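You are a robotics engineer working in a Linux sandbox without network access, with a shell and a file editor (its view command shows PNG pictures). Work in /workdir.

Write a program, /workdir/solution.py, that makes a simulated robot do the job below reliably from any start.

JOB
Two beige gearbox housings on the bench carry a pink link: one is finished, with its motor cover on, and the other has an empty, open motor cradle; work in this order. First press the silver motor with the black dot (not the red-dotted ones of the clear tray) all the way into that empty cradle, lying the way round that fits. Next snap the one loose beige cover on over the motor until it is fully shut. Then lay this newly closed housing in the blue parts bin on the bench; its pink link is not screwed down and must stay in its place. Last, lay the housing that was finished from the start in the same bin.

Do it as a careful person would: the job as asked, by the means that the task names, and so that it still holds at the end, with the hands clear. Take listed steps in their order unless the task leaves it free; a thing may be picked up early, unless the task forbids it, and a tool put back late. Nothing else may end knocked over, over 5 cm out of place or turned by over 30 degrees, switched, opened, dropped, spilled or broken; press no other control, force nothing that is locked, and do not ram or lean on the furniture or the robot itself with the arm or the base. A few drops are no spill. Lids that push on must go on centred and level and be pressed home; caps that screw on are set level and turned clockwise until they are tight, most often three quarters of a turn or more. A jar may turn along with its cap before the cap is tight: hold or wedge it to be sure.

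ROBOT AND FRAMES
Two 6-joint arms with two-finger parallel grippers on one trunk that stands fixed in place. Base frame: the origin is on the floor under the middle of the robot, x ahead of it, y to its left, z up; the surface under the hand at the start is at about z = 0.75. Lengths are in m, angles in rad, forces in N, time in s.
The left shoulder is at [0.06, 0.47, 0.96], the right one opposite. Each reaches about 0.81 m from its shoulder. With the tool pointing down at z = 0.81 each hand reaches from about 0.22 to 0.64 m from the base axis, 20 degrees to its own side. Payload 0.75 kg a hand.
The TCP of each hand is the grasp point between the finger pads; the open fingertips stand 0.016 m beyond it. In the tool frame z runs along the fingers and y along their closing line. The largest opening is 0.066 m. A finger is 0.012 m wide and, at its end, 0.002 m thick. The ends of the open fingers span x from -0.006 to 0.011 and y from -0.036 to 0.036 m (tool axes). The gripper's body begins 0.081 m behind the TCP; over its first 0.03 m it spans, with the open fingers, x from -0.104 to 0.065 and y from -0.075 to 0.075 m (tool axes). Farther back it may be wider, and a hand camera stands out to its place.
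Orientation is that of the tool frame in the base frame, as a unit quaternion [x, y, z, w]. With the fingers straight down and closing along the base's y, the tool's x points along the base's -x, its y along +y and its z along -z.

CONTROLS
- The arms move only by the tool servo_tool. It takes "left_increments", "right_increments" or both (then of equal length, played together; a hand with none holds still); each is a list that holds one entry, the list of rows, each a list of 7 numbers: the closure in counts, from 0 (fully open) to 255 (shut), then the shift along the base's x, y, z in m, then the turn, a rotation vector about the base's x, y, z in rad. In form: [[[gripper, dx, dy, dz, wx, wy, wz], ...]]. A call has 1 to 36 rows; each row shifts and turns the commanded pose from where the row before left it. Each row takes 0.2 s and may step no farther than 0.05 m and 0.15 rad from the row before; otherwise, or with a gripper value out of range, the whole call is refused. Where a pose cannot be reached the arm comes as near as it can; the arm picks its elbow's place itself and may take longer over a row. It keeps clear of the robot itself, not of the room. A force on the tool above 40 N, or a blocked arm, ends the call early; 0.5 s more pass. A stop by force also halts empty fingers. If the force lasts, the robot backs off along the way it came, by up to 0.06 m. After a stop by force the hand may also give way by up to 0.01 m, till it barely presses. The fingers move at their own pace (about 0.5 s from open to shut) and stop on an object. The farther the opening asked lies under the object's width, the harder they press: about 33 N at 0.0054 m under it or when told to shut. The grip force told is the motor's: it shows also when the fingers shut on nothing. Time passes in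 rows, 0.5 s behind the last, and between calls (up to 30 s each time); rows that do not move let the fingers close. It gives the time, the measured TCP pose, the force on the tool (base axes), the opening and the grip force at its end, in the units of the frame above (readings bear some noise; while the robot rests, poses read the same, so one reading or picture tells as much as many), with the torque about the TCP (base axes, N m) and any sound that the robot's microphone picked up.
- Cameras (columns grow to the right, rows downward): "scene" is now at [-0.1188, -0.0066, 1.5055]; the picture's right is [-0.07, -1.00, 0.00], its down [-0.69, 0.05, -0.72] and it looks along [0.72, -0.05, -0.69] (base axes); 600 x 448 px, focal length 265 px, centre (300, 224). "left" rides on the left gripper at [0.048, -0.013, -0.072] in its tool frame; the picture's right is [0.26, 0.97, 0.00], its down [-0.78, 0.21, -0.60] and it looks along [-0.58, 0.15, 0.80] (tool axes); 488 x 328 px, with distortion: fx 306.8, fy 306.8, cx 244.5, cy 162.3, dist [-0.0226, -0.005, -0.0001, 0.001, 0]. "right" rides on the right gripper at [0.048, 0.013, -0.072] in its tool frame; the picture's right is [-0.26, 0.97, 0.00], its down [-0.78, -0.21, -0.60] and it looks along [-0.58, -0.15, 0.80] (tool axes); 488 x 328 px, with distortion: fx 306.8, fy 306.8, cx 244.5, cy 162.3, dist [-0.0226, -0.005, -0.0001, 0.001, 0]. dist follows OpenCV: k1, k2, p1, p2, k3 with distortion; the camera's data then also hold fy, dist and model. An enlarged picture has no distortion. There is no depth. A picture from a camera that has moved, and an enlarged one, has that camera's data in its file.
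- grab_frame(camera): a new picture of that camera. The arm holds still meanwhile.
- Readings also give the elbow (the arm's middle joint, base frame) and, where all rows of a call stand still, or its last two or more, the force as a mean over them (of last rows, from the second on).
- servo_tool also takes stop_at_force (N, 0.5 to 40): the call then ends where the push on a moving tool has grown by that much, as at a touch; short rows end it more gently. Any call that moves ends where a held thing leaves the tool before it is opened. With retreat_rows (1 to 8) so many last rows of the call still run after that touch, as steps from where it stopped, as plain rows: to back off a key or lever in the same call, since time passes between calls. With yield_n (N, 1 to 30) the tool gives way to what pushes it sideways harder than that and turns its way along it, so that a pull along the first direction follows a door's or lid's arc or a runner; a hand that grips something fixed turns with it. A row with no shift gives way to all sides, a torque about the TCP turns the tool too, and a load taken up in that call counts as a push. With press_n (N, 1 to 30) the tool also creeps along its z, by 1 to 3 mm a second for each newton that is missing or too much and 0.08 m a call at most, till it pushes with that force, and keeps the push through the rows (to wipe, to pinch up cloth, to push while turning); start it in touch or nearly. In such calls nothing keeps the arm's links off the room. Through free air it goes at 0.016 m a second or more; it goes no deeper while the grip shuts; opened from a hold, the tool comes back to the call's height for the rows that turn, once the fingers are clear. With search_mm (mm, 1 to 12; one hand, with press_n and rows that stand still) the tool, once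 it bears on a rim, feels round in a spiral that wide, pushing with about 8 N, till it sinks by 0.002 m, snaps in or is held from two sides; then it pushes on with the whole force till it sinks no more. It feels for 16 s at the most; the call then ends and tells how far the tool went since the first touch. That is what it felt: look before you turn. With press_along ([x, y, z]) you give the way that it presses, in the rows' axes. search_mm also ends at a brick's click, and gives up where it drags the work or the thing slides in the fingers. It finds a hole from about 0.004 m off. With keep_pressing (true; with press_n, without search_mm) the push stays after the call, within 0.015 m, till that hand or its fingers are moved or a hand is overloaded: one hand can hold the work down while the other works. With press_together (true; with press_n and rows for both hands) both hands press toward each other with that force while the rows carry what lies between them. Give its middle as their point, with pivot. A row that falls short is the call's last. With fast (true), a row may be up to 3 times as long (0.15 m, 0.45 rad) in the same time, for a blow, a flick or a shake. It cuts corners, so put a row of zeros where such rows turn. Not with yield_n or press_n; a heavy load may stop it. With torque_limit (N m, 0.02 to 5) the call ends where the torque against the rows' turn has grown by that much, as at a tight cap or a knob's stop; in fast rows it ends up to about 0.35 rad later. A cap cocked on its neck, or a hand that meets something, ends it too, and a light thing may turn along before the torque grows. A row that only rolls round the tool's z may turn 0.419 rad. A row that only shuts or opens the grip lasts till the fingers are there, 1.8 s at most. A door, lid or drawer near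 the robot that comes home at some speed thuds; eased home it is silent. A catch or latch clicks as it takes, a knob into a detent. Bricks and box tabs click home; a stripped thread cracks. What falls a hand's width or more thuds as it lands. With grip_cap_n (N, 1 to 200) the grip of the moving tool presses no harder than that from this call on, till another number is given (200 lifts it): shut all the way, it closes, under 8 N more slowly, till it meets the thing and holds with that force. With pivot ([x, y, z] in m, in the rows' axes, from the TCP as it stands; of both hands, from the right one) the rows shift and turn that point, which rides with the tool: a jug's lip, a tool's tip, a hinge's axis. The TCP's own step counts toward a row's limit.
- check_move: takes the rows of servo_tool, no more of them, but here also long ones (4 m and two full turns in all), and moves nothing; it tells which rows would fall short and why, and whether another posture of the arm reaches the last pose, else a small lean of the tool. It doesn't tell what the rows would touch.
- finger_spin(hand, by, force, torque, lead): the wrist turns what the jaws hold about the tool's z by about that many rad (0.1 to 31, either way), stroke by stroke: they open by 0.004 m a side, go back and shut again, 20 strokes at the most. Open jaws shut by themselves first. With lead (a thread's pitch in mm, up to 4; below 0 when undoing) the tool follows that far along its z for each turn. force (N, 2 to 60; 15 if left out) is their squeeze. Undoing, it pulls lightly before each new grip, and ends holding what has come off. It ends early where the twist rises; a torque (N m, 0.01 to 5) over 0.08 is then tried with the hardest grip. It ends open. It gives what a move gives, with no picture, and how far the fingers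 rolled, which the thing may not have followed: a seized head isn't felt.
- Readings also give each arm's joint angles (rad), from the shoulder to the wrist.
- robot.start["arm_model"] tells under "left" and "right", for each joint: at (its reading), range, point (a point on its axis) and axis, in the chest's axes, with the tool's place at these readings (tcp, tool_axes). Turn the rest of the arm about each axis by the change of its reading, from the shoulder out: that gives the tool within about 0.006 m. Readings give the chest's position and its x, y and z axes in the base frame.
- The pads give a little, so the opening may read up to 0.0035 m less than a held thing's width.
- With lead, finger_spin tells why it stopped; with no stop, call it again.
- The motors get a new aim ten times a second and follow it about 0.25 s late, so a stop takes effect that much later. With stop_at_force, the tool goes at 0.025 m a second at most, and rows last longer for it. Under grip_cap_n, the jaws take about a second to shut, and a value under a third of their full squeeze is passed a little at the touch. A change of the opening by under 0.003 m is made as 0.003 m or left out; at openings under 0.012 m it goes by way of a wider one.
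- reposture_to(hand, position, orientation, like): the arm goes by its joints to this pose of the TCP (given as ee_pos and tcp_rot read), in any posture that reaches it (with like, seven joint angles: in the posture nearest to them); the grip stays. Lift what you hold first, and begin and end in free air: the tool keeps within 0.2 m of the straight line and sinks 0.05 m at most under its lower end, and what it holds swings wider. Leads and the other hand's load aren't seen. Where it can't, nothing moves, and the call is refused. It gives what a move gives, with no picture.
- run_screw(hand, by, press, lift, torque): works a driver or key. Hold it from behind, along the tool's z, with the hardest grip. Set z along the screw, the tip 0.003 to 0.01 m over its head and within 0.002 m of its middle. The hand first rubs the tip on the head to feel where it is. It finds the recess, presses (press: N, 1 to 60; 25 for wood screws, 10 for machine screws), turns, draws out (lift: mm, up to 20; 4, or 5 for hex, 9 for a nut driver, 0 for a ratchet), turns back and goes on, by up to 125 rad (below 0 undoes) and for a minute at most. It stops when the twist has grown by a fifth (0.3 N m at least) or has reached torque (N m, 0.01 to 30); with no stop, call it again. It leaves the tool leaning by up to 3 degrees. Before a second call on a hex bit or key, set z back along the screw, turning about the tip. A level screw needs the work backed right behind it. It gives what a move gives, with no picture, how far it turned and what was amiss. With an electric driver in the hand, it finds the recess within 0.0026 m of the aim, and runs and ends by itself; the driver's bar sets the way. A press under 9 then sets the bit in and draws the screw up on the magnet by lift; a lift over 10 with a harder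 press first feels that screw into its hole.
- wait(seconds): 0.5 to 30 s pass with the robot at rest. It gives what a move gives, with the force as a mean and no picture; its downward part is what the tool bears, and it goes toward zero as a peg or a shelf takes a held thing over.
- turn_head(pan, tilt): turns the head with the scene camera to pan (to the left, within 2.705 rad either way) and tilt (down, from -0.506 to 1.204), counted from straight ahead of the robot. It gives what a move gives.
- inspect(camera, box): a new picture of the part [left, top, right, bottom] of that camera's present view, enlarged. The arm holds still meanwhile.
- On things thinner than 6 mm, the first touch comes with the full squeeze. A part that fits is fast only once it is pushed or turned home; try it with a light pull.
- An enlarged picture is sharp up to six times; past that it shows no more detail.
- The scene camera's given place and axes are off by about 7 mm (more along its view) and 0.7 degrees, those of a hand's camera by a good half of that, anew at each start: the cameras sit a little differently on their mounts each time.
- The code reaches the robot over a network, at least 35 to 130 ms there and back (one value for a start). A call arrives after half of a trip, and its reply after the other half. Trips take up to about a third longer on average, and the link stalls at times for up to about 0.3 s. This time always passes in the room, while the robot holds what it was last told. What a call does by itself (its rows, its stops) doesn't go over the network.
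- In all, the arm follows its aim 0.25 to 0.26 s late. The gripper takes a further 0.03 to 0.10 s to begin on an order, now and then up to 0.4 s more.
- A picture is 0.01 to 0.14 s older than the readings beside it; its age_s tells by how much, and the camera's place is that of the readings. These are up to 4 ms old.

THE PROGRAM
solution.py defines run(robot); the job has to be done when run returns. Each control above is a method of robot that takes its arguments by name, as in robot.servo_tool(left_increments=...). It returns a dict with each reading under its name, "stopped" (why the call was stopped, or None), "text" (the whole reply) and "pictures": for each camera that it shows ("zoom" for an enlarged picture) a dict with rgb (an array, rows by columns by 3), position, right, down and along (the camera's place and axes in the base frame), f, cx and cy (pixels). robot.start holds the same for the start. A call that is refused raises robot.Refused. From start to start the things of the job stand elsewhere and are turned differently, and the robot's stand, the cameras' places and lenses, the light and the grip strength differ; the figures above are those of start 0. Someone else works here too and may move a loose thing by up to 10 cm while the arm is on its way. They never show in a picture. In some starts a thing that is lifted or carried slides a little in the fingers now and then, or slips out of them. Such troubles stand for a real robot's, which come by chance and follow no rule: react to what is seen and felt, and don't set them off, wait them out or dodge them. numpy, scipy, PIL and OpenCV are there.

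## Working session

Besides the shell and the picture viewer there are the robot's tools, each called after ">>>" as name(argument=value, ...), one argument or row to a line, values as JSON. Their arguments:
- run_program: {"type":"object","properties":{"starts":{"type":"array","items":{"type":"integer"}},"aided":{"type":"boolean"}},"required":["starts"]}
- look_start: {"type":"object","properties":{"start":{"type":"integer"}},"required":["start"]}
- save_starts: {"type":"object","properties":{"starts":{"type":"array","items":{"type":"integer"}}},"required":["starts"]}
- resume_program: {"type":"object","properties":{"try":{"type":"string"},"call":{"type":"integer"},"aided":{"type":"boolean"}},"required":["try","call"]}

Start 0 reads:
time: 0.0
left_ee_pos: [0.3779, 0.1784, 1.0027]
left_tcp_rot: [0.0, 1.0, 0.003, -0.004]
left_force: [0.5, 0.2, 1.0]
left_ft_torque: [0.05, 0.04, 0.0]
left_width: 0.0661
left_grip_force: 0.0
left_joint angles: [0.742, 0.264, 0.0, 1.414, 0.002, 1.477, 0.74]
left_elbow: [0.16, 0.3789, 1.2341]
right_ee_pos: [0.3254, -0.1401, 1.0269]
right_tcp_rot: [-0.001, 1.0, -0.005, -0.004]
right_force: [0.2, 1.4, -0.4]
right_ft_torque: [-0.03, 0.01, -0.01]
right_width: 0.0661
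right_grip_force: 0.1
right_joint angles: [0.894, 0.229, 0.0, 1.382, 0.0, 1.543, 0.892]
right_elbow: [0.139, -0.3719, 1.239]
chest position: [0.0001, -0.0001, 0.9602]
chest axes: [[1.0, 0.0, 0.0], [0.0, 1.0, 0.0], [0.0, 0.0, 1.0]]
head pan, tilt: [-0.075, 0.761]
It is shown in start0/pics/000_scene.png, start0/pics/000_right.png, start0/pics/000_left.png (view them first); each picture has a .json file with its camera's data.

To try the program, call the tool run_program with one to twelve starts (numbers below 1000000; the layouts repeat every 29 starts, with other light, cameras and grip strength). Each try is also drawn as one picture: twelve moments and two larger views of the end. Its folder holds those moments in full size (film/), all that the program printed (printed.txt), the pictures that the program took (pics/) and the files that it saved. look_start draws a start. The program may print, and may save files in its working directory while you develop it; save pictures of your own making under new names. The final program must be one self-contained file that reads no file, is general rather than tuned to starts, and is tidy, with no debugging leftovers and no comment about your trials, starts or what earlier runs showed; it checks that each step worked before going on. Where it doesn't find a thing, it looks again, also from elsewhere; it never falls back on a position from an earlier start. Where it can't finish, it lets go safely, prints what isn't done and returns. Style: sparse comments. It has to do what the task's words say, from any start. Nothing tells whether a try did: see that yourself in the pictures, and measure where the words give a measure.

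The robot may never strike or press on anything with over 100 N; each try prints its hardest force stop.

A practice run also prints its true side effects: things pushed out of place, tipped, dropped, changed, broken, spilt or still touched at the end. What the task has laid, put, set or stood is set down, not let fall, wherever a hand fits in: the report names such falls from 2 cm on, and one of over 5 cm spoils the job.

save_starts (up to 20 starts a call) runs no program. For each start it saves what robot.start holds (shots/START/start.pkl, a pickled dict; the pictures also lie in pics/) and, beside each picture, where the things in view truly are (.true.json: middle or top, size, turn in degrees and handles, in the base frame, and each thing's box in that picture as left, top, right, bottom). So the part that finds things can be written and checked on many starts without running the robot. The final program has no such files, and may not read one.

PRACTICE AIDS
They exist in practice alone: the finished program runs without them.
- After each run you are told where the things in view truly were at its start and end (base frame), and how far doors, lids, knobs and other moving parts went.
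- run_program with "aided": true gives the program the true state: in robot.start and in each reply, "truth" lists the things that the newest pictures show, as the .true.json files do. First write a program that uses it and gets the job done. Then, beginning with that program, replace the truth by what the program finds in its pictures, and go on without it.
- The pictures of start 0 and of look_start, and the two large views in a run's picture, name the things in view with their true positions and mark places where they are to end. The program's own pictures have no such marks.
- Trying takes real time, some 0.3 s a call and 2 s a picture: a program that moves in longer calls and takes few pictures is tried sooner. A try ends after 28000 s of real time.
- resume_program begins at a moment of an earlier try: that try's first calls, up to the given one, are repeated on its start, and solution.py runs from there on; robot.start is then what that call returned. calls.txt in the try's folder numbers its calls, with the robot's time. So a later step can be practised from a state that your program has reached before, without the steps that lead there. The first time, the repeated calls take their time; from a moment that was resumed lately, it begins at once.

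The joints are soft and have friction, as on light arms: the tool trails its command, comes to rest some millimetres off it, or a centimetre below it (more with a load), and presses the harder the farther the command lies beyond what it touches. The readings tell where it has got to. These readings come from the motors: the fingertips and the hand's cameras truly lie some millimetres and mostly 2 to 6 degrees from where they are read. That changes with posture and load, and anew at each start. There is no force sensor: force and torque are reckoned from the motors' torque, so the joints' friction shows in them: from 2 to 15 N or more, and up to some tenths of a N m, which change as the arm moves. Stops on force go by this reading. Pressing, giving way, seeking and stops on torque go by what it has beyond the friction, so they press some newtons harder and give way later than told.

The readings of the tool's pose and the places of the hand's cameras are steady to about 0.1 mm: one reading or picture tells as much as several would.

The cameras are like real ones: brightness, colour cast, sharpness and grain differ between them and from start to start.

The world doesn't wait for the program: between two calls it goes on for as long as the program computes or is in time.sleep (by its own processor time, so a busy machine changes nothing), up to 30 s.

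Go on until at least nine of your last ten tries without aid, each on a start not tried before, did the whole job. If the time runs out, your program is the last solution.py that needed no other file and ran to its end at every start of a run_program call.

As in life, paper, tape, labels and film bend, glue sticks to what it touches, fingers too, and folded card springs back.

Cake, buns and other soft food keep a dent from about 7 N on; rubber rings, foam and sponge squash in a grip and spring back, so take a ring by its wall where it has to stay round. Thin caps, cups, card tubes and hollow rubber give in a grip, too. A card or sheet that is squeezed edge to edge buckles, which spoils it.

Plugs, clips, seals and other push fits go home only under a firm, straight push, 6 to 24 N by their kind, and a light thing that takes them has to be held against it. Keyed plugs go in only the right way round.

```bash
cd /workdir; ls -laR . | head -50; cat start0/pics/*.json; nproc; free -g; python3 -V
```

```text
.:
total 16
drwxr-xr-x  4 agent agent 4096 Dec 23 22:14 .
drwxr-xr-x 22 root  root  4096 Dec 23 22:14 ..
drwxr-xr-x  2 agent agent 4096 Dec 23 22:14 pics
drwxr-xr-x  3 agent agent 4096 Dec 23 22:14 start0

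./pics:
total 8
drwxr-xr-x 2 agent agent 4096 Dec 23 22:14 .
drwxr-xr-x 4 agent agent 4096 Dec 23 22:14 ..

./start0:
total 12
drwxr-xr-x 3 agent agent 4096 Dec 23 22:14 .
drwxr-xr-x 4 agent agent 4096 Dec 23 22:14 ..
drwxr-xr-x 2 agent agent 4096 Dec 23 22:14 pics

./start0/pics:
total 816
drwxr-xr-x 2 agent agent   4096 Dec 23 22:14 .
drwxr-xr-x 3 agent agent   4096 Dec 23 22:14 ..
-rw-r--r-- 1 agent agent    272 Jan  1  1970 000_left.json
-rw-r--r-- 1 agent agent 265610 Jan  1  1970 000_left.png
-rw-r--r-- 1 agent agent    278 Jan  1  1970 000_right.json
-rw-r--r-- 1 agent agent 200069 Jan  1  1970 000_right.png
-rw-r--r-- 1 agent agent    200 Jan  1  1970 000_scene.json
-rw-r--r-- 1 agent agent 345897 Jan  1  1970 000_scene.png
{"position": [0.331, 0.1648, 1.0744], "right": [-0.2558, 0.9666, 0.01], "down": [0.7817, 0.2008, 0.5904], "along": [0.5687, 0.1589, -0.807], "f": 306.8, "cx": 244.5, "cy": 162.3, "fy": 306.8, "dist": [-0.0226, -0.005, -0.0001, 0.001, 0], "model": "radial", "age_s": 0.128}{"position": [0.2783, -0.1254, 1.0986], "right": [0.2542, 0.967, -0.0105], "down": [0.7807, -0.1989, 0.5924], "along": [0.5707, -0.1588, -0.8056], "f": 306.8, "cx": 244.5, "cy": 162.3, "fy": 306.8, "dist": [-0.0226, -0.005, -0.0001, 0.001, 0], "model": "radial", "age_s": 0.111}{"position": [-0.1188, -0.0066, 1.5055], "right": [-0.075, -0.9972, 0.0], "down": [-0.6872, 0.0517, -0.7246], "along": [0.7226, -0.0544, -0.6891], "f": 265.1, "cx": 300.0, "cy": 224.0, "age_s": 0.127}2
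               total        used        free      shared  buff/cache   available
Mem:               3           0           3           0           0           3
Swap:              0           0           0
Python 3.13.15
```

View /workdir/start0/pics/000_scene.png

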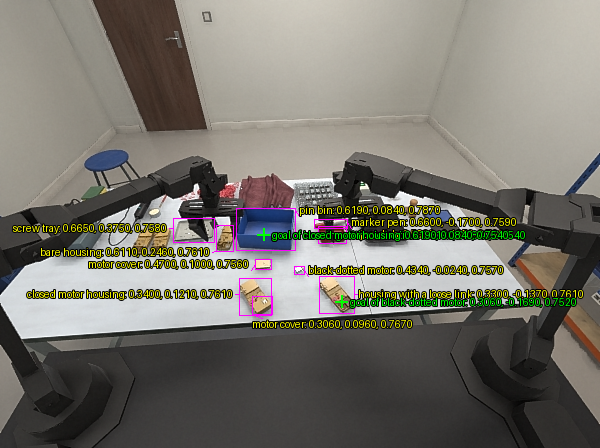

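View /workdir/start0/pics/000_right.png

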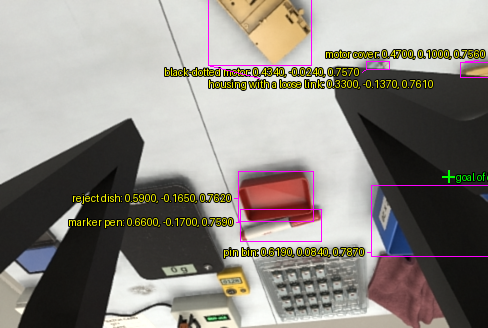

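View /workdir/start0/pics/000_left.png

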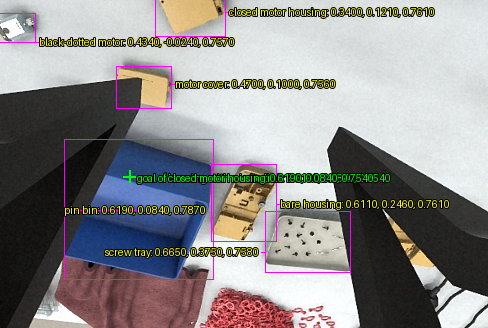

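>>> save_starts(
  starts=[0,1,2,3,4,5,6,7,8,9,10,11,12,13,14,15,16,17,18,19],
)

```text
shots/0: start.pkl, pics/000_scene.true.json, pics/000_right.true.json, pics/000_left.true.json
shots/1: start.pkl, pics/000_scene.true.json, pics/000_right.true.json, pics/000_left.true.json
shots/2: start.pkl, pics/000_scene.true.json, pics/000_right.true.json, pics/000_left.true.json
shots/3: start.pkl, pics/000_scene.true.json, pics/000_right.true.json, pics/000_left.true.json
shots/4: start.pkl, pics/000_scene.true.json, pics/000_right.true.json, pics/000_left.true.json
shots/5: start.pkl, pics/000_scene.true.json, pics/000_right.true.json, pics/000_left.true.json
shots/6: start.pkl, pics/000_scene.true.json, pics/000_right.true.json, pics/000_left.true.json
shots/7: start.pkl, pics/000_scene.true.json, pics/000_right.true.json, pics/000_left.true.json
shots/8: start.pkl, pics/000_scene.true.json, pics/000_right.true.json, pics/000_left.true.json
shots/9: start.pkl, pics/000_scene.true.json, pics/000_right.true.json, pics/000_left.true.json
shots/10: start.pkl, pics/000_scene.true.json, pics/000_right.true.json, pics/000_left.true.json
shots/11: start.pkl, pics/000_scene.true.json, pics/000_right.true.json, pics/000_left.true.json
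shots/12: start.pkl, pics/000_scene.true.json, pics/000_right.true.json, pics/000_left.true.json
shots/13: start.pkl, pics/000_scene.true.json, pics/000_right.true.json, pics/000_left.true.json
shots/14: start.pkl, pics/000_scene.true.json, pics/000_right.true.json, pics/000_left.true.json
shots/15: start.pkl, pics/000_scene.true.json, pics/000_right.true.json, pics/000_left.true.json
shots/16: start.pkl, pics/000_scene.true.json, pics/000_right.true.json, pics/000_left.true.json
shots/17: start.pkl, pics/000_scene.true.json, pics/000_right.true.json, pics/000_left.true.json
shots/18: start.pkl, pics/000_scene.true.json, pics/000_right.true.json, pics/000_left.true.json
shots/19: start.pkl, pics/000_scene.true.json, pics/000_right.true.json, pics/000_left.true.json
```

```bash
cd /workdir; ls; pip list 2>/dev/null
```

```text
pics
shots
start0
```

>>> save_starts(
  starts=[20,21,22,23,24,25,26,27,28],
)

```text
shots/20: start.pkl, pics/000_scene.true.json, pics/000_right.true.json, pics/000_left.true.json
shots/21: start.pkl, pics/000_scene.true.json, pics/000_right.true.json, pics/000_left.true.json
shots/22: start.pkl, pics/000_scene.true.json, pics/000_right.true.json, pics/000_left.true.json
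shots/23: start.pkl, pics/000_scene.true.json, pics/000_right.true.json, pics/000_left.true.json
shots/24: start.pkl, pics/000_scene.true.json, pics/000_right.true.json, pics/000_left.true.json
shots/25: start.pkl, pics/000_scene.true.json, pics/000_right.true.json, pics/000_left.true.json
shots/26: start.pkl, pics/000_scene.true.json, pics/000_right.true.json, pics/000_left.true.json
shots/27: start.pkl, pics/000_scene.true.json, pics/000_right.true.json, pics/000_left.true.json
shots/28: start.pkl, pics/000_scene.true.json, pics/000_right.true.json, pics/000_left.true.json
```

```bash
cd /workdir; ls shots/0 shots/0/pics; cat shots/0/pics/000_scene.true.json; echo; python3 -c "
import pickle,numpy as np,cv2,scipy
print(np.__version__,cv2.__version__,scipy.__version__)
s=pickle.load(open('shots/0/start.pkl','rb'))
for k,v in s.items():
    if k=='pictures':
        for c,p in v.items(): print(c,{a:(b.shape if hasattr(b,'shape') and b.ndim>1 else b) for a,b in p.items()})
    else: print(k,repr(v))
"; python3 -c "import torch" ; python3 -c "import sklearn"; python3 -c "import matplotlib"; which gcc g++ cc
```

```text
shots/0:
pics
start.pkl

shots/0/pics:
000_left.json
000_left.png
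000_left.true.json
000_right.json
000_right.png
000_right.true.json
000_scene.json
000_scene.png
000_scene.true.json
{"time_s": 0.0, "things": [{"name": "black-dotted motor", "centre": [0.434, -0.024, 0.757], "size": [0.02, 0.037, 0.015], "yaw": -151.0, "tilt": 0, "foot_top_z": [0.75, 0.765], "box": [294, 266, 304, 274]}, {"name": "motor cradle of the housing with a loose link", "top": [0.306, -0.169, 0.752], "size": [0.02, 0.038], "yaw": 120.0}, {"name": "housing with a loose link", "centre": [0.33, -0.137, 0.761], "size": [0.057, 0.12, 0.022], "yaw": 120.0, "tilt": 0, "foot_top_z": [0.75, 0.772], "box": [319, 276, 354, 313]}, {"name": "pin bin", "top": [0.619, 0.084, 0.754], "size": [0.13, 0.18], "yaw": -8.0}, {"name": "closed motor housing", "centre": [0.34, 0.121, 0.761], "size": [0.057, 0.12, 0.022], "yaw": 122.0, "tilt": 0, "foot_top_z": [0.75, 0.772], "box": [239, 278, 271, 315]}, {"name": "motor cover", "centre": [0.306, 0.096, 0.767], "size": [0.056, 0.037, 0.012], "yaw": 122.0, "tilt": 0, "foot_top_z": [0.76, 0.773], "box": [252, 296, 272, 314]}, {"name": "motor cover", "centre": [0.47, 0.1, 0.756], "size": [0.056, 0.037, 0.012], "yaw": 90.0, "tilt": 0, "foot_top_z": [0.75, 0.762], "box": [255, 259, 271, 269]}, {"name": "bare housing", "centre": [0.611, 0.246, 0.761], "size": [0.057, 0.12, 0.022], "yaw": 81.0, "tilt": 0, "foot_top_z": [0.75, 0.772], "box": [216, 225, 233, 251]}, {"name": "pin bin", "centre": [0.619, 0.084, 0.787], "size": [0.15, 0.2, 0.075], "yaw": -8.0, "tilt": 0, "foot_top_z": [0.75, 0.825], "box": [236, 208, 295, 250]}, {"name": "reject dish", "centre": [0.59, -0.165, 0.762], "size": [0.1, 0.07, 0.025], "yaw": 90.0, "tilt": 0, "foot_top_z": [0.75, 0.775], "box": [318, 226, 346, 243]}, {"name": "screw tray", "centre": [0.665, 0.375, 0.758], "size":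 [0.15, 0.11, 0.016], "yaw": 93.0, "tilt": 0, "foot_top_z": [0.75, 0.766], "box": [173, 218, 214, 242]}, {"name": "marker pen", "centre": [0.66, -0.17, 0.759], "size": [0.135, 0.02, 0.018], "yaw": 102.0, "tilt": 0, "foot_top_z": [0.75, 0.768], "box": [314, 219, 347, 228]}]}
2.3.5 4.12.0 1.16.1
stopped None
text 'time: 0.0\nleft_ee_pos: [0.3779, 0.1784, 1.0027]\nleft_tcp_rot: [0.0, 1.0, 0.003, -0.004]\nleft_force: [0.5, 0.2, 1.0]\nleft_ft_torque: [0.05, 0.04, 0.0]\nleft_width: 0.0661\nleft_grip_force: 0.0\nleft_joint angles: [0.742, 0.264, 0.0, 1.414, 0.002, 1.477, 0.74]\nleft_elbow: [0.16, 0.3789, 1.2341]\nright_ee_pos: [0.3254, -0.1401, 1.0269]\nright_tcp_rot: [-0.001, 1.0, -0.005, -0.004]\nright_force: [0.2, 1.4, -0.4]\nright_ft_torque: [-0.03, 0.01, -0.01]\nright_width: 0.0661\nright_grip_force: 0.1\nright_joint angles: [0.894, 0.229, 0.0, 1.382, 0.0, 1.543, 0.892]\nright_elbow: [0.139, -0.3719, 1.239]\nchest position: [0.0001, -0.0001, 0.9602]\nchest axes: [[1.0, 0.0, 0.0], [0.0, 1.0, 0.0], [0.0, 0.0, 1.0]]\nhead pan, tilt: [-0.075, 0.761]'
time 0.0
left_ee_pos [0.3779, 0.1784, 1.0027]
left_tcp_rot [0.0, 1.0, 0.003, -0.004]
left_force [0.5, 0.2, 1.0]
left_ft_torque [0.05, 0.04, 0.0]
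left_width 0.0661
left_grip_force 0.0
left_joint angles [0.742, 0.264, 0.0, 1.414, 0.002, 1.477, 0.74]
left_elbow [0.16, 0.3789, 1.2341]
right_ee_pos [0.3254, -0.1401, 1.0269]
right_tcp_rot [-0.001, 1.0, -0.005, -0.004]
right_force [0.2, 1.4, -0.4]
right_ft_torque [-0.03, 0.01, -0.01]
right_width 0.0661
right_grip_force 0.1
right_joint angles [0.894, 0.229, 0.0, 1.382, 0.0, 1.543, 0.892]
right_elbow [0.139, -0.3719, 1.239]
chest position [0.0001, -0.0001, 0.9602]
chest axes [[1.0, 0.0, 0.0], [0.0, 1.0, 0.0], [0.0, 0.0, 1.0]]
head pan, tilt [-0.075, 0.761]
scene {'position': array([-0.1188, -0.0066,  1.5055]), 'right': array([-0.075 , -0.9972,  0.    ]), 'down': array([-0.6872,  0.0517, -0.7246]), 'along': array([ 0.7226, -0.0544, -0.6891]), 'f': 265.1, 'cx': 300.0, 'cy': 224.0, 'age_s': 0.127, 'rgb': (448, 600, 3)}
right {'position': array([ 0.2783, -0.1254,  1.0986]), 'right': array([ 0.2542,  0.967 , -0.0105]), 'down': array([ 0.7807, -0.1989,  0.5924]), 'along': array([ 0.5707, -0.1588, -0.8056]), 'f': 306.8, 'cx': 244.5, 'cy': 162.3, 'fy': 306.8, 'dist': array([-0.0226, -0.005 , -0.0001,  0.001 ,  0.    ]), 'model': 'radial', 'age_s': 0.111, 'rgb': (328, 488, 3)}
left {'position': array([0.331 , 0.1648, 1.0744]), 'right': array([-0.2558,  0.9666,  0.01  ]), 'down': array([0.7817, 0.2008, 0.5904]), 'along': array([ 0.5687,  0.1589, -0.807 ]), 'f': 306.8, 'cx': 244.5, 'cy': 162.3, 'fy': 306.8, 'dist': array([-0.0226, -0.005 , -0.0001,  0.001 ,  0.    ]), 'model': 'radial', 'age_s': 0.128, 'rgb': (328, 488, 3)}
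arm_model {'left': {'at': [0.74089, 0.26302, 0.0, 1.41407, 0.00192, 1.47655, 0.73967], 'range': [[-3.05433, 3.05433], [-1.81514, 1.22173], [0.0, 0.0], [0.03491, 3.10669], [-3.05433, 3.05433], [-1.8326, 2.19911], [-3.05433, 3.05433]], 'point': [[0.06, 0.47, -0.048], [0.06, 0.47, 0.0], [0.06, 0.47, 0.0], [0.16, 0.3785, 0.2742], [0.3067, 0.2443, 0.2529], [0.3801, 0.1772, 0.2423], [0.379, 0.1779, 0.1376]], 'axis': [[0.0, 0.0, -1.0], [0.675, 0.7378, 0.0], [0.0, 0.0, 0.0], [0.675, 0.7378, 0.0], [-0.7337, 0.6712, 0.1062], [0.6748, 0.738, -0.002], [0.0103, -0.0067, 0.9999]], 'slides': [False, False, False, False, False, False, False], 'tcp': [0.3781, 0.1785, 0.0426], 'tool_axes': [[-1.0, 0.0003, 0.0095], [0.0003, 1.0, 0.0067], [-0.0095, 0.0067, -0.9999]]}, 'right': {'at': [0.89413, 0.22916, 0.0, 1.38213, -0.00017, 1.54305, 0.89169], 'range': [[-3.05433, 3.05433], [-1.81514, 1.22173], [0.0, 0.0], [0.03491, 3.10669], [-3.05433, 3.05433], [-1.8326, 2.19911], [-3.05433, 3.05433]], 'point': [[0.06, -0.47, -0.048], [0.06, -0.47, 0.0], [0.06, -0.47, 0.0], [0.139, -0.3717, 0.2786], [0.2641, -0.2159, 0.2705], [0.3267, -0.138, 0.2665], [0.3259, -0.139, 0.1617]], 'axis': [[0.0, 0.0, 1.0], [-0.7797, 0.6262, 0.0], [0.0, 0.0, 0.0], [-0.7797, 0.6262, 0.0], [0.6257, 0.779, -0.0405], [-0.7797, 0.6262, -0.0002], [-0.0078, -0.01, -0.9999]], 'slides': [False, False, False, False, False, False, False], 'tcp': [0.3252, -0.14, 0.0668], 'tool_axes': [[-1.0, -0.0016, 0.007], [-0.0017, 0.9999, -0.01], [-0.007, -0.01, -0.9999]]}}Traceback (most recent call last):
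  File "<string>", line 1, in <module>
    import torch
ModuleNotFoundError: No module named 'torch'
Traceback (most recent call last):
  File "<string>", line 1, in <module>
    import sklearn
ModuleNotFoundError: No module named 'sklearn'
Traceback (most recent call last):
  File "<string>", line 1, in <module>
    import matplotlib
ModuleNotFoundError: No module named 'matplotlib'
which: no gcc in (/usr/local/sbin:/usr/local/bin:/usr/sbin:/usr/bin:/sbin:/bin)
which: no g++ in (/usr/local/sbin:/usr/local/bin:/usr/sbin:/usr/bin:/sbin:/bin)
which: no cc in (/usr/local/sbin:/usr/local/bin:/usr/sbin:/usr/bin:/sbin:/bin)
```

```bash
cd /workdir; python3 -c "
import json
for s in range(29):
    t=json.load(open(f'shots/{s}/pics/000_scene.true.json'))['things']
    print('--',s)
    for x in t:
        if x['name'] in ('marker pen','screw tray'): continue
        print('   ',x['name'],x.get('centre',x.get('top')),x['yaw'],x.get('tilt',''), x['size'] if s<1 or 'bin' in x['name'] and 'centre' in x else '')
" > truth.txt; head -130 truth.txt; mkdir -p v; python3 -c "
import cv2,numpy as np
for g in range(5):
    ims=[]
    for s in range(g*6,min(29,g*6+6)):
        im=cv2.imread(f'shots/{s}/pics/000_scene.png')[140:360,100:500]
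        im=cv2.resize(im,None,fx=2,fy=2,interpolation=cv2.INTER_CUBIC)
        cv2.putText(im,str(s),(5,25),0,1,(0,0,255),2)
        ims.append(im)
    while len(ims)<6: ims.append(ims[0]*0)
    cv2.imwrite(f'v/sc{g}.png',np.vstack([np.hstack(ims[i:i+2]) for i in (0,2,4)]))
"
```

```text
-- 0
    black-dotted motor [0.434, -0.024, 0.757] -151.0 0 [0.02, 0.037, 0.015]
    motor cradle of the housing with a loose link [0.306, -0.169, 0.752] 120.0  [0.02, 0.038]
    housing with a loose link [0.33, -0.137, 0.761] 120.0 0 [0.057, 0.12, 0.022]
    pin bin [0.619, 0.084, 0.754] -8.0  [0.13, 0.18]
    closed motor housing [0.34, 0.121, 0.761] 122.0 0 [0.057, 0.12, 0.022]
    motor cover [0.306, 0.096, 0.767] 122.0 0 [0.056, 0.037, 0.012]
    motor cover [0.47, 0.1, 0.756] 90.0 0 [0.056, 0.037, 0.012]
    bare housing [0.611, 0.246, 0.761] 81.0 0 [0.057, 0.12, 0.022]
    pin bin [0.619, 0.084, 0.787] -8.0 0 [0.15, 0.2, 0.075]
    reject dish [0.59, -0.165, 0.762] 90.0 0 [0.1, 0.07, 0.025]
-- 1
    black-dotted motor [0.249, -0.078, 0.757] 157.0 0 
    motor cradle of the housing with a loose link [0.349, -0.103, 0.752] 1.0  
    housing with a loose link [0.366, -0.139, 0.761] 1.0 0 
    pin bin [0.52, -0.01, 0.754] 90.0  
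    closed motor housing [0.316, 0.22, 0.761] -80.0 0 
    motor cover [0.37, 0.1, 0.756] 90.0 0 
    crank link [0.335, 0.209, 0.767] -80.0 0 
    washer-head screw [0.332, 0.219, 0.766] -80.0 0 
    motor cover [0.357, 0.23, 0.767] -80.0 0 
    toy motor [0.349, 0.241, 0.759] -80.0 0 
    pin bin [0.52, -0.01, 0.787] 90.0 0 [0.15, 0.2, 0.075]
    bare housing [0.511, 0.246, 0.761] 81.0 0 
    crank link [0.379, -0.122, 0.767] 1.0 0 
    reject dish [0.49, -0.165, 0.762] 90.0 0 
-- 2
    black-dotted motor [0.374, 0.051, 0.757] -110.0 0 
    motor cradle of the housing with a loose link [0.269, -0.161, 0.752] 163.0  
    housing with a loose link [0.264, -0.122, 0.761] 163.0 0 
    pin bin [0.57, 0.089, 0.754] -87.0  
    closed motor housing [0.258, 0.227, 0.761] -110.0 0 
    motor cover [0.298, 0.216, 0.767] -110.0 0 
    toy motor [0.297, 0.23, 0.759] -110.0 0 
    crank link [0.246, -0.134, 0.767] 163.0 0 
    motor cover [0.42, 0.15, 0.756] 90.0 0 
    pin bin [0.57, 0.089, 0.787] -87.0 0 [0.15, 0.2, 0.075]
    bare housing [0.561, 0.296, 0.761] 81.0 0 
    reject dish [0.54, -0.115, 0.762] 90.0 0 
-- 3
    black-dotted motor [0.428, -0.084, 0.757] -148.0 0 
    motor cradle of the housing with a loose link [0.339, -0.127, 0.752] -11.0  
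    housing with a loose link [0.348, -0.165, 0.761] -11.0 0 
    pin bin [0.57, -0.06, 0.754] 90.0  
    closed motor housing [0.292, 0.073, 0.761] 27.0 0 
    motor cover [0.27, 0.109, 0.767] 27.0 0 
    washer-head screw [0.288, 0.089, 0.766] 27.0 0 
    crank link [0.296, 0.094, 0.767] 27.0 0 
    toy motor [0.261, 0.098, 0.759] 27.0 0 
    crank link [0.364, -0.152, 0.767] -11.0 0 
    motor cover [0.42, 0.05, 0.756] 90.0 0 
    reject dish [0.54, -0.215, 0.762] 90.0 0 
    pin bin [0.57, -0.06, 0.787] 90.0 0 [0.15, 0.2, 0.075]
    bare housing [0.561, 0.196, 0.761] 81.0 0 
-- 4
    black-dotted motor [0.357, 0.087, 0.757] 142.0 0 
    motor cradle of the housing with a loose link [0.336, -0.123, 0.752] 116.0  
    housing with a loose link [0.362, -0.093, 0.761] 116.0 0 
    pin bin [0.575, 0.035, 0.754] 11.0  
    closed motor housing [0.391, 0.292, 0.761] 76.0 0 
    crank link [0.341, -0.088, 0.767] 116.0 0 
    motor cover [0.42, 0.1, 0.756] 90.0 0 
    motor cover [0.35, 0.299, 0.767] 76.0 0 
    toy motor [0.352, 0.285, 0.759] 76.0 0 
    washer-head screw [0.376, 0.299, 0.766] 76.0 0 
    crank link [0.378, 0.309, 0.767] 76.0 0 
    reject dish [0.54, -0.165, 0.762] 90.0 0 
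    pin bin [0.575, 0.035, 0.787] 11.0 0 [0.15, 0.2, 0.075]
    bare housing [0.561, 0.246, 0.761] 81.0 0 
-- 5
    black-dotted motor [0.321, 0.016, 0.757] 16.0 0 
    motor cradle of the housing with a loose link [0.299, -0.184, 0.752] -132.0  
    housing with a loose link [0.262, -0.172, 0.761] -132.0 0 
    pin bin [0.555, 0.052, 0.754] -169.0  
    closed motor housing [0.278, 0.245, 0.761] -62.0 0 
    motor cover [0.42, 0.1, 0.756] 90.0 0 
    motor cover [0.314, 0.267, 0.767] -62.0 0 
    pin bin [0.555, 0.052, 0.787] -169.0 0 [0.15, 0.2, 0.075]
    bare housing [0.561, 0.246, 0.761] 81.0 0 
    crank link [0.265, -0.193, 0.767] -132.0 0 
    reject dish [0.54, -0.165, 0.762] 90.0 0 
    bare housing [0.559, 0.497, 0.761] 94.0 0 
-- 6
    black-dotted motor [0.231, -0.066, 0.757] -134.0 0 
    motor cradle of the housing with a loose link [0.279, -0.215, 0.752] -19.0  
    housing with a loose link [0.282, -0.254, 0.761] -19.0 0 
    pin bin [0.542, 0.018, 0.754] 178.0  
    closed motor housing [0.342, 0.238, 0.761] 96.0 0 
    motor cover [0.37, 0.05, 0.756] 90.0 0 
    motor cover [0.301, 0.231, 0.767] 96.0 0 
    washer-head screw [0.326, 0.239, 0.766] 96.0 0 
    toy motor [0.307, 0.218, 0.759] 96.0 0 
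    crank link [0.324, 0.249, 0.767] 96.0 0 
    pin bin [0.542, 0.018, 0.787] 178.0 0 [0.15, 0.2, 0.075]
    bare housing [0.511, 0.196, 0.761] 81.0 0 
    reject dish [0.49, -0.215, 0.762] 90.0 0 
    parts scale [0.545, -0.42, 0.759] 90.0 0 
-- 7
    black-dotted motor [0.309, 0.007, 0.757] 110.0 0 
    motor cradle of the housing with a loose link [0.248, -0.094, 0.752] 54.0  
    housing with a loose link [0.287, -0.102, 0.761] 54.0 0 
    pin bin [0.52, -0.01, 0.754] 90.0  
    closed motor housing [0.285, 0.276, 0.761] -167.0 0 
    motor cover [0.37, 0.1, 0.756] 90.0 0 
    motor cover [0.296, 0.237, 0.767] -167.0 0 
    bare housing [0.511, 0.246, 0.761] 81.0 0 
    pin bin [0.52, -0.01, 0.787] 90.0 0 [0.15, 0.2, 0.075]
    reject dish [0.49, -0.165, 0.762] 90.0 0 
    bare housing [0.509, 0.497, 0.761] 94.0 0 
    toy motor [0.675, -0.119, 0.772] 92.0 0 
    toy motor [0.675, -0.144, 0.772] 91.0 0 
    toy motor [0.676, -0.169, 0.772] 92.0 0 
-- 8
    black-dotted motor [0.29, -0.114, 0.757] 8.0 0 
    motor cradle of the housing with a loose link [0.31, -0.258, 0.752] 130.0  
    housing with a loose link [0.328, -0.223, 0.761] 130.0 0 
    pin bin [0.57, -0.06, 0.754] 90.0  
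    closed motor housing [0.283, 0.198, 0.761] -27.0 0 
    reject dish [0.54, -0.215, 0.762] 90.0 0 
    washer-head screw [0.293, 0.21, 0.766] -27.0 0 
    crank link [0.302, 0.206, 0.767] -27.0 0 
    motor cover [0.42, 0.05, 0.756] 90.0 0 
    parts scale [0.595, -0.42, 0.759] 90.0 0 
    motor cover [0.299, 0.236, 0.767] -27.0 0 
    toy motor [0.285, 0.237, 0.759] -27.0 0 
    pin bin [0.57, -0.06, 0.787] 90.0 0 [0.15, 0.2, 0.075]Traceback (most recent call last):
  File "<string>", line 8, in <module>
    print('   ',x['name'],x.get('centre',x.get('top')),x['yaw'],x.get('tilt',''), x['size'] if s<1 or 'bin' in x['name'] and 'centre' in x else '')
                                                       ~^^^^^^^
KeyError: 'yaw'
```

View /workdir/v/sc0.png

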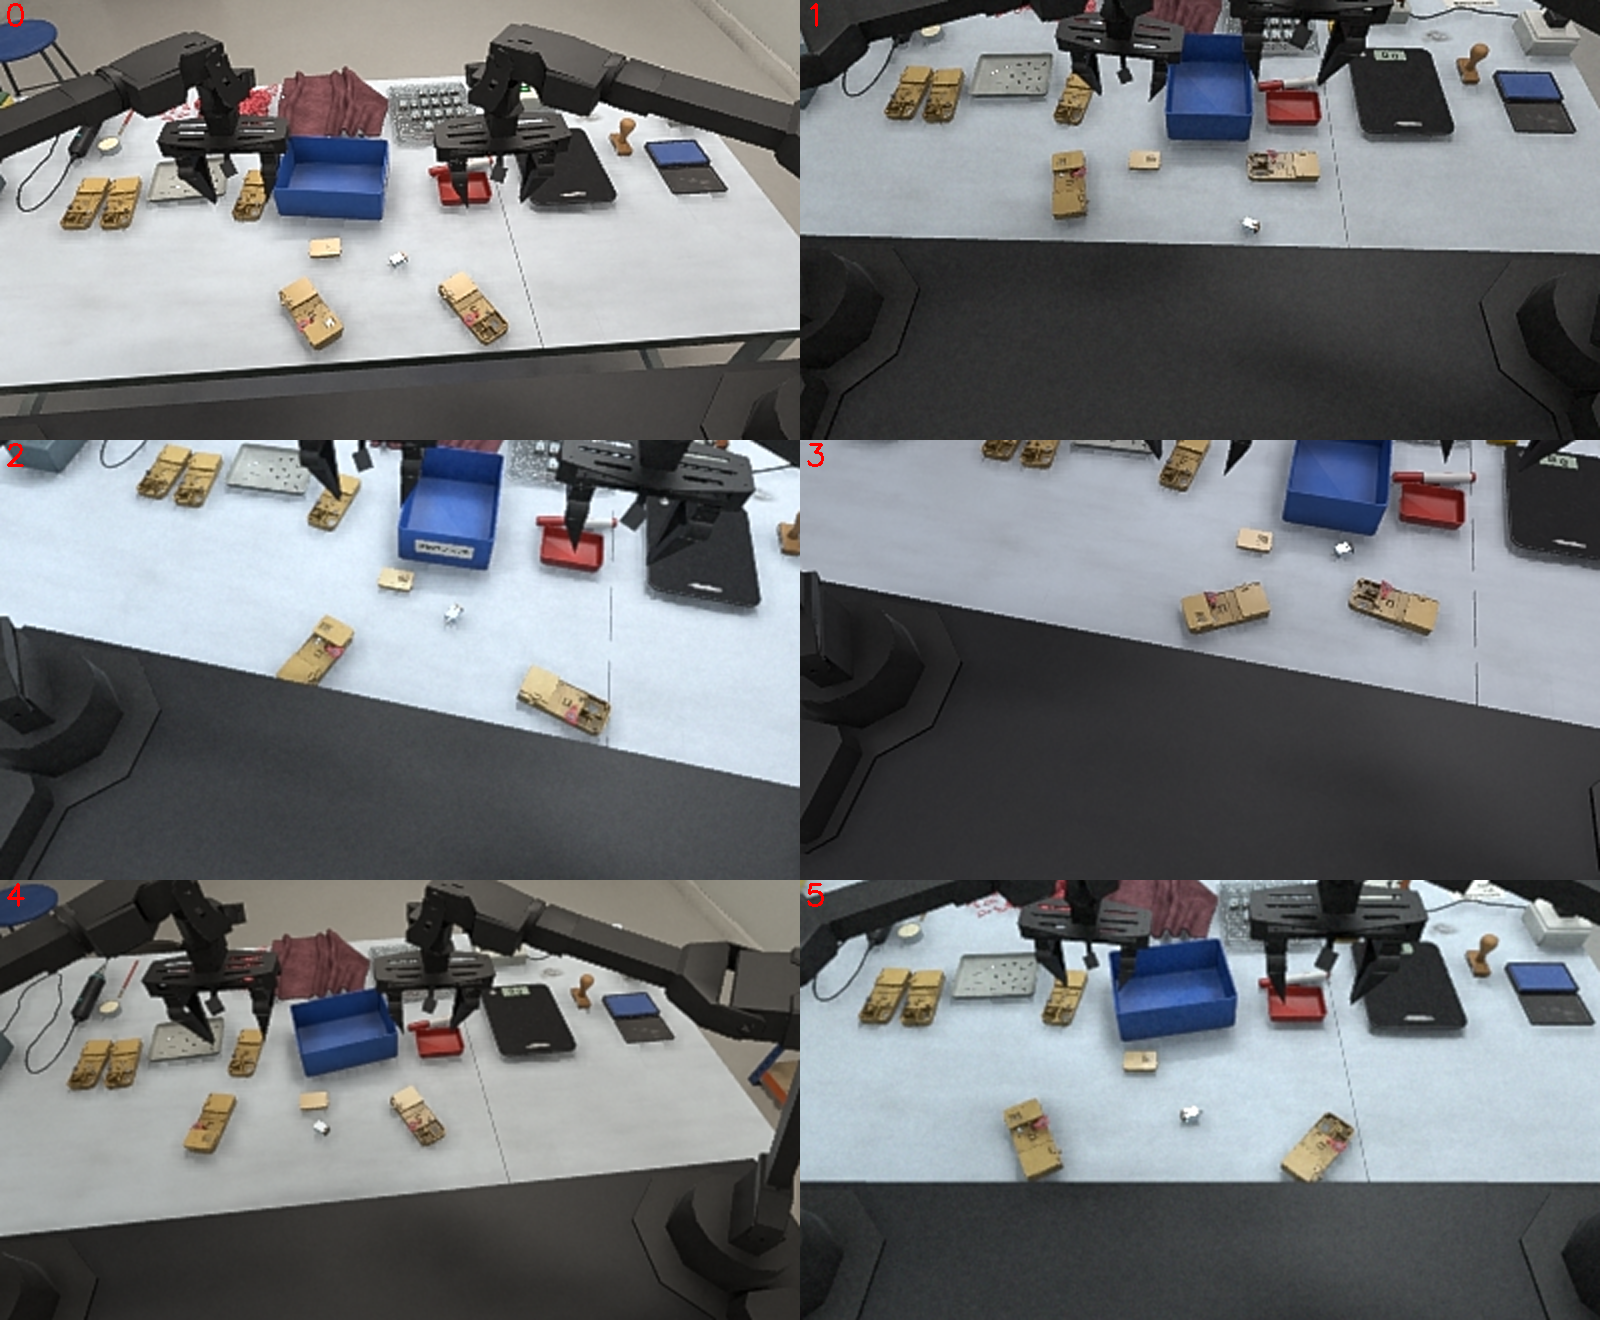

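```bash
cd /workdir; cat > tab.py <<'E'
import json,pickle,numpy as np
names={}
for s in range(29):
    t=[]
    for c in ('scene','left','right'):
        t+=json.load(open(f'shots/{s}/pics/000_{c}.true.json'))['things']
    d={}
    for x in t:
        names.setdefault(x['name'],x)
        n=x['name']
        if n=='motor cover' and x['centre'][2]>0.76: continue
        if n=='pin bin' and 'top' in x: continue
        d[n]=x
    f=lambda n:('%6.3f %6.3f %5.0f'%(*d[n].get('centre',d[n].get('top'))[:2],d[n]['yaw'])) if n in d else ' '*19
    st=pickle.load(open(f'shots/{s}/start.pkl','rb'))
    print('%2d'%s,'M',f('black-dotted motor'),'| O',f('housing with a loose link'),'| C',f('closed motor housing'),'| cov',f('motor cover'),'| bin',f('pin bin'),'|',st['pictures']['scene']['position'],st['head pan, tilt'],st['chest position'], d['black-dotted motor']['foot_top_z'])
for n,x in names.items(): print(x)
E
python3 tab.py
```

```text
 0 M  0.434 -0.024  -151 | O  0.330 -0.137   120 | C  0.340  0.121   122 | cov  0.470  0.100    90 | bin  0.619  0.084    -8 | [-0.1188 -0.0066  1.5055] [-0.075, 0.761] [0.0001, -0.0001, 0.9602] [0.75, 0.765]
 1 M  0.249 -0.078   157 | O  0.366 -0.139     1 | C  0.316  0.220   -80 | cov  0.370  0.100    90 | bin  0.520 -0.010    90 | [-0.1315  0.0019  1.4876] [0.026, 0.979] [-0.0001, 0.0001, 0.9599] [0.75, 0.765]
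 2 M  0.374  0.051  -110 | O  0.264 -0.122   163 | C  0.258  0.227  -110 | cov  0.420  0.150    90 | bin  0.570  0.089   -87 | [-0.1327  0.017   1.4883] [0.225, 0.969] [-0.0001, -0.0, 0.9601] [0.75, 0.765]
 3 M  0.428 -0.084  -148 | O  0.348 -0.165   -11 | C  0.292  0.073    27 | cov  0.420  0.050    90 | bin  0.570 -0.060    90 | [-0.1372  0.0142  1.483 ] [0.201, 1.04] [-0.0, -0.0002, 0.9599] [0.75, 0.765]
 4 M  0.357  0.087   142 | O  0.362 -0.093   116 | C  0.391  0.292    76 | cov  0.420  0.100    90 | bin  0.575  0.035    11 | [-0.1231 -0.0099  1.4991] [-0.117, 0.834] [0.0001, 0.0, 0.9599] [0.75, 0.765]
 5 M  0.321  0.016    16 | O  0.262 -0.172  -132 | C  0.278  0.245   -62 | cov  0.420  0.100    90 | bin  0.555  0.052  -169 | [-1.262e-01 -1.000e-03  1.494e+00] [-0.014, 0.897] [-0.0001, 0.0001, 0.9599] [0.75, 0.765]
 6 M  0.231 -0.066  -134 | O  0.282 -0.254   -19 | C  0.342  0.238    96 | cov  0.370  0.050    90 | bin  0.542  0.018   178 | [-0.1275  0.0092  1.4929] [0.115, 0.909] [0.0, 0.0001, 0.9601] [0.75, 0.765]
 7 M  0.309  0.007   110 | O  0.287 -0.102    54 | C  0.285  0.276  -167 | cov  0.370  0.100    90 | bin  0.520 -0.010    90 | [-0.1298 -0.002   1.4895] [-0.026, 0.953] [0.0002, 0.0001, 0.96] [0.75, 0.765]
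 8 M  0.290 -0.114     8 | O  0.328 -0.223   130 | C  0.283  0.198   -27 | cov  0.420  0.050    90 | bin  0.570 -0.060    90 | [-0.1204 -0.0146  1.5044] [-0.168, 0.771] [0.0001, -0.0002, 0.9599] [0.75, 0.765]
 9 M  0.449  0.001    86 | O  0.255 -0.031  -160 | C  0.409  0.352   136 | cov  0.420  0.150    90 | bin  0.572  0.073   174 | [-0.1265  0.0237  1.4984] [0.286, 0.843] [-0.0001, -0.0, 0.96] [0.75, 0.765]
10 M  0.284 -0.031   -57 | O  0.225 -0.126   174 | C  0.310  0.316  -145 | cov  0.370  0.100    90 | bin  0.520 -0.010    90 | [-0.1421  0.0148  1.4787] [0.225, 1.103] [-0.0, 0.0001, 0.9601] [0.75, 0.765]
11 M  0.433 -0.057    68 | O  0.383 -0.237   173 | C  0.288  0.271  -126 | cov  0.420  0.100    90 | bin  0.571  0.067   176 | [-1.2420e-01  8.0000e-04  1.4967e+00] [0.01, 0.864] [0.0001, -0.0001, 0.9601] [0.75, 0.765]
12 M  0.282  0.095    47 | O  0.296 -0.083    44 | C  0.239  0.301  -161 | cov  0.370  0.150    90 | bin  0.526  0.079   -10 | [-0.1378  0.0026  1.4811] [0.038, 1.068] [0.0001, 0.0, 0.96] [0.75, 0.765]
13 M  0.373 -0.120   -75 | O  0.278 -0.206   128 | C  0.309  0.141   150 | cov  0.420  0.050    90 | bin  0.570 -0.060    90 | [-0.1361  0.0179  1.4848] [0.248, 1.014] [-0.0001, -0.0001, 0.9599] [0.75, 0.765]
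14 M  0.406 -0.051   -70 | O  0.288 -0.080    18 | C  0.344  0.238   -97 | cov  0.420  0.100    90 | bin  0.573  0.022   179 | [-0.1299  0.0184  1.4919] [0.234, 0.922] [0.0, 0.0, 0.9598] [0.75, 0.765]
15 M  0.447 -0.157   -34 | O  0.287 -0.162    77 | C  0.324  0.194  -106 | cov  0.420  0.050    90 | bin  0.577 -0.003     5 | [-1.3560e-01  1.1000e-03  1.4832e+00] [0.016, 1.038] [0.0001, 0.0, 0.9601] [0.75, 0.765]
16 M  0.268  0.008  -152 | O  0.346 -0.151    27 | C  0.277  0.187  -155 | cov  0.370  0.100    90 | bin  0.533  0.079  -105 | [-0.1413 -0.0113  1.4788] [-0.171, 1.101] [-0.0, 0.0, 0.96] [0.75, 0.765]
17 M  0.361  0.115  -140 | O  0.323 -0.201  -121 | C  0.360  0.301   151 | cov  0.420  0.100    90 | bin  0.570 -0.010    90 | [-0.1292  0.0199  1.4932] [0.25, 0.904] [0.0, -0.0001, 0.9601] [0.75, 0.765]
18 M  0.341  0.013    52 | O  0.303 -0.189   -65 | C  0.322  0.256     3 | cov  0.420  0.050    90 | bin  0.570 -0.060    90 | [-0.1293  0.0257  1.4952] [0.319, 0.881] [0.0002, 0.0, 0.96] [0.75, 0.765]
19 M  0.383 -0.065   -10 | O  0.287 -0.118   100 | C  0.257  0.264   160 | cov  0.370  0.050    90 | bin  0.517 -0.006    86 | [-0.1405  0.0219  1.4818] [0.318, 1.058] [0.0001, 0.0, 0.9598] [0.75, 0.765]
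20 M  0.408  0.042   116 | O  0.282 -0.025    30 | C  0.329  0.171   175 | cov  0.420  0.100    90 | bin  0.570 -0.010    90 | [-0.1375  0.0301  1.4877] [0.408, 0.976] [0.0001, -0.0, 0.96] [0.75, 0.765]
21 M  0.280 -0.028    80 | O  0.275 -0.138   171 | C  0.308  0.105   179 | cov  0.370  0.050    90 | bin  0.520 -0.060    90 | [-0.1241  0.0076  1.4972] [0.093, 0.855] [0.0, -0.0002, 0.9601] [0.75, 0.765]
22 M  0.320  0.082   -92 | O  0.235 -0.152  -169 | C  0.335  0.187  -100 | cov  0.370  0.050    90 | bin  0.520 -0.060    90 | [-0.127   0.0145  1.4945] [0.18, 0.89] [-0.0001, -0.0001, 0.96] [0.75, 0.765]
23 M  0.308 -0.014   116 | O  0.267 -0.153    75 | C  0.236  0.202    11 | cov  0.370  0.100    90 | bin  0.520 -0.010    90 | [-0.1296  0.0186  1.4923] [0.236, 0.916] [0.0, -0.0001, 0.96] [0.75, 0.765]
24 M  0.330  0.086   -75 | O  0.334 -0.091   173 | C  0.301  0.362   -26 | cov  0.370  0.150    90 | bin  0.520  0.040    90 | [-1.2390e-01 -8.0000e-04  1.4971e+00] [-0.009, 0.857] [0.0001, 0.0002, 0.9599] [0.75, 0.765]
25 M  0.456 -0.067  -118 | O  0.337 -0.122    58 | C  0.398  0.065   -11 | cov  0.470  0.000    90 | bin  0.620 -0.110    90 | [-0.121  -0.0228  1.5067] [-0.258, 0.747] [0.0002, -0.0, 0.96] [0.75, 0.765]
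26 M  0.442  0.004   -68 | O  0.358 -0.111    99 | C  0.318  0.217  -135 | cov  0.420  0.150    90 | bin  0.574  0.083   168 | [-0.1302 -0.0034  1.489 ] [-0.044, 0.958] [-0.0001, 0.0, 0.96] [0.75, 0.765]
27 M  0.367 -0.021   -44 | O  0.377 -0.185  -140 | C  0.400  0.320    95 | cov  0.420  0.150    90 | bin  0.563  0.077   -91 | [-0.1262  0.0247  1.4991] [0.297, 0.834] [0.0001, -0.0001, 0.96] [0.75, 0.765]
28 M  0.379  0.014    -3 | O  0.296 -0.113   -67 | C  0.319  0.054    -2 | cov  0.420  0.050    90 | bin  0.570 -0.060    90 | [-0.134   0.0063  1.4803] [0.086, 1.037] [-0.0, -0.0001, 0.96] [0.75, 0.765]
{'name': 'black-dotted motor', 'centre': [0.434, -0.024, 0.757], 'size': [0.02, 0.037, 0.015], 'yaw': -151.0, 'tilt': 0, 'foot_top_z': [0.75, 0.765], 'box': [294, 266, 304, 274]}
{'name': 'motor cradle of the housing with a loose link', 'top': [0.306, -0.169, 0.752], 'size': [0.02, 0.038], 'yaw': 120.0}
{'name': 'housing with a loose link', 'centre': [0.33, -0.137, 0.761], 'size': [0.057, 0.12, 0.022], 'yaw': 120.0, 'tilt': 0, 'foot_top_z': [0.75, 0.772], 'box': [319, 276, 354, 313]}
{'name': 'pin bin', 'top': [0.619, 0.084, 0.754], 'size': [0.13, 0.18], 'yaw': -8.0}
{'name': 'closed motor housing', 'centre': [0.34, 0.121, 0.761], 'size': [0.057, 0.12, 0.022], 'yaw': 122.0, 'tilt': 0, 'foot_top_z': [0.75, 0.772], 'box': [239, 278, 271, 315]}
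{'name': 'motor cover', 'centre': [0.306, 0.096, 0.767], 'size': [0.056, 0.037, 0.012], 'yaw': 122.0, 'tilt': 0, 'foot_top_z': [0.76, 0.773], 'box': [252, 296, 272, 314]}
{'name': 'bare housing', 'centre': [0.611, 0.246, 0.761], 'size': [0.057, 0.12, 0.022], 'yaw': 81.0, 'tilt': 0, 'foot_top_z': [0.75, 0.772], 'box': [216, 225, 233, 251]}
{'name': 'reject dish', 'centre': [0.59, -0.165, 0.762], 'size': [0.1, 0.07, 0.025], 'yaw': 90.0, 'tilt': 0, 'foot_top_z': [0.75, 0.775], 'box': [318, 226, 346, 243]}
{'name': 'screw tray', 'centre': [0.665, 0.375, 0.758], 'size': [0.15, 0.11, 0.016], 'yaw': 93.0, 'tilt': 0, 'foot_top_z': [0.75, 0.766], 'box': [173, 218, 214, 242]}
{'name': 'marker pen', 'centre': [0.66, -0.17, 0.759], 'size': [0.135, 0.02, 0.018], 'yaw': 102.0, 'tilt': 0, 'foot_top_z': [0.75, 0.768], 'box': [314, 219, 347, 228]}
{'name': 'crank link', 'centre': [0.335, 0.209, 0.767], 'size': [0.028, 0.019, 0.003], 'yaw': -80.0, 'tilt': 0, 'foot_top_z': [0.765, 0.768]}
{'name': 'washer-head screw', 'centre': [0.332, 0.219, 0.766], 'size': [0.006, 0.006, 0.009], 'yaw': -80.0, 'tilt': 0, 'foot_top_z': [0.761, 0.77]}
{'name': 'toy motor', 'centre': [0.349, 0.241, 0.759], 'size': [0.02, 0.037, 0.015], 'yaw': -80.0, 'tilt': 0, 'foot_top_z': [0.752, 0.767]}
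{'name': 'parts scale', 'centre': [0.545, -0.42, 0.759], 'size': [0.17, 0.22, 0.018], 'yaw': 90.0, 'tilt': 0, 'foot_top_z': [0.75, 0.768], 'box': [426, 185, 494, 242]}
{'name': 'parts scale tare button', 'centre': [0.681, -0.365, 0.769], 'handles': [[0.681, -0.365, 0.771]], 'moves': 'slides', 'axis': [0.0, 0.0, -1.0], 'now': -0.0, 'shut_open': [0.0, 0.002]}
{'name': 'steel pin', 'centre': [0.59, 0.395, 0.755], 'size': [0.02, 0.002, 0.002], 'yaw': 100.0, 'tilt': 0, 'foot_top_z': [0.754, 0.756]}
```

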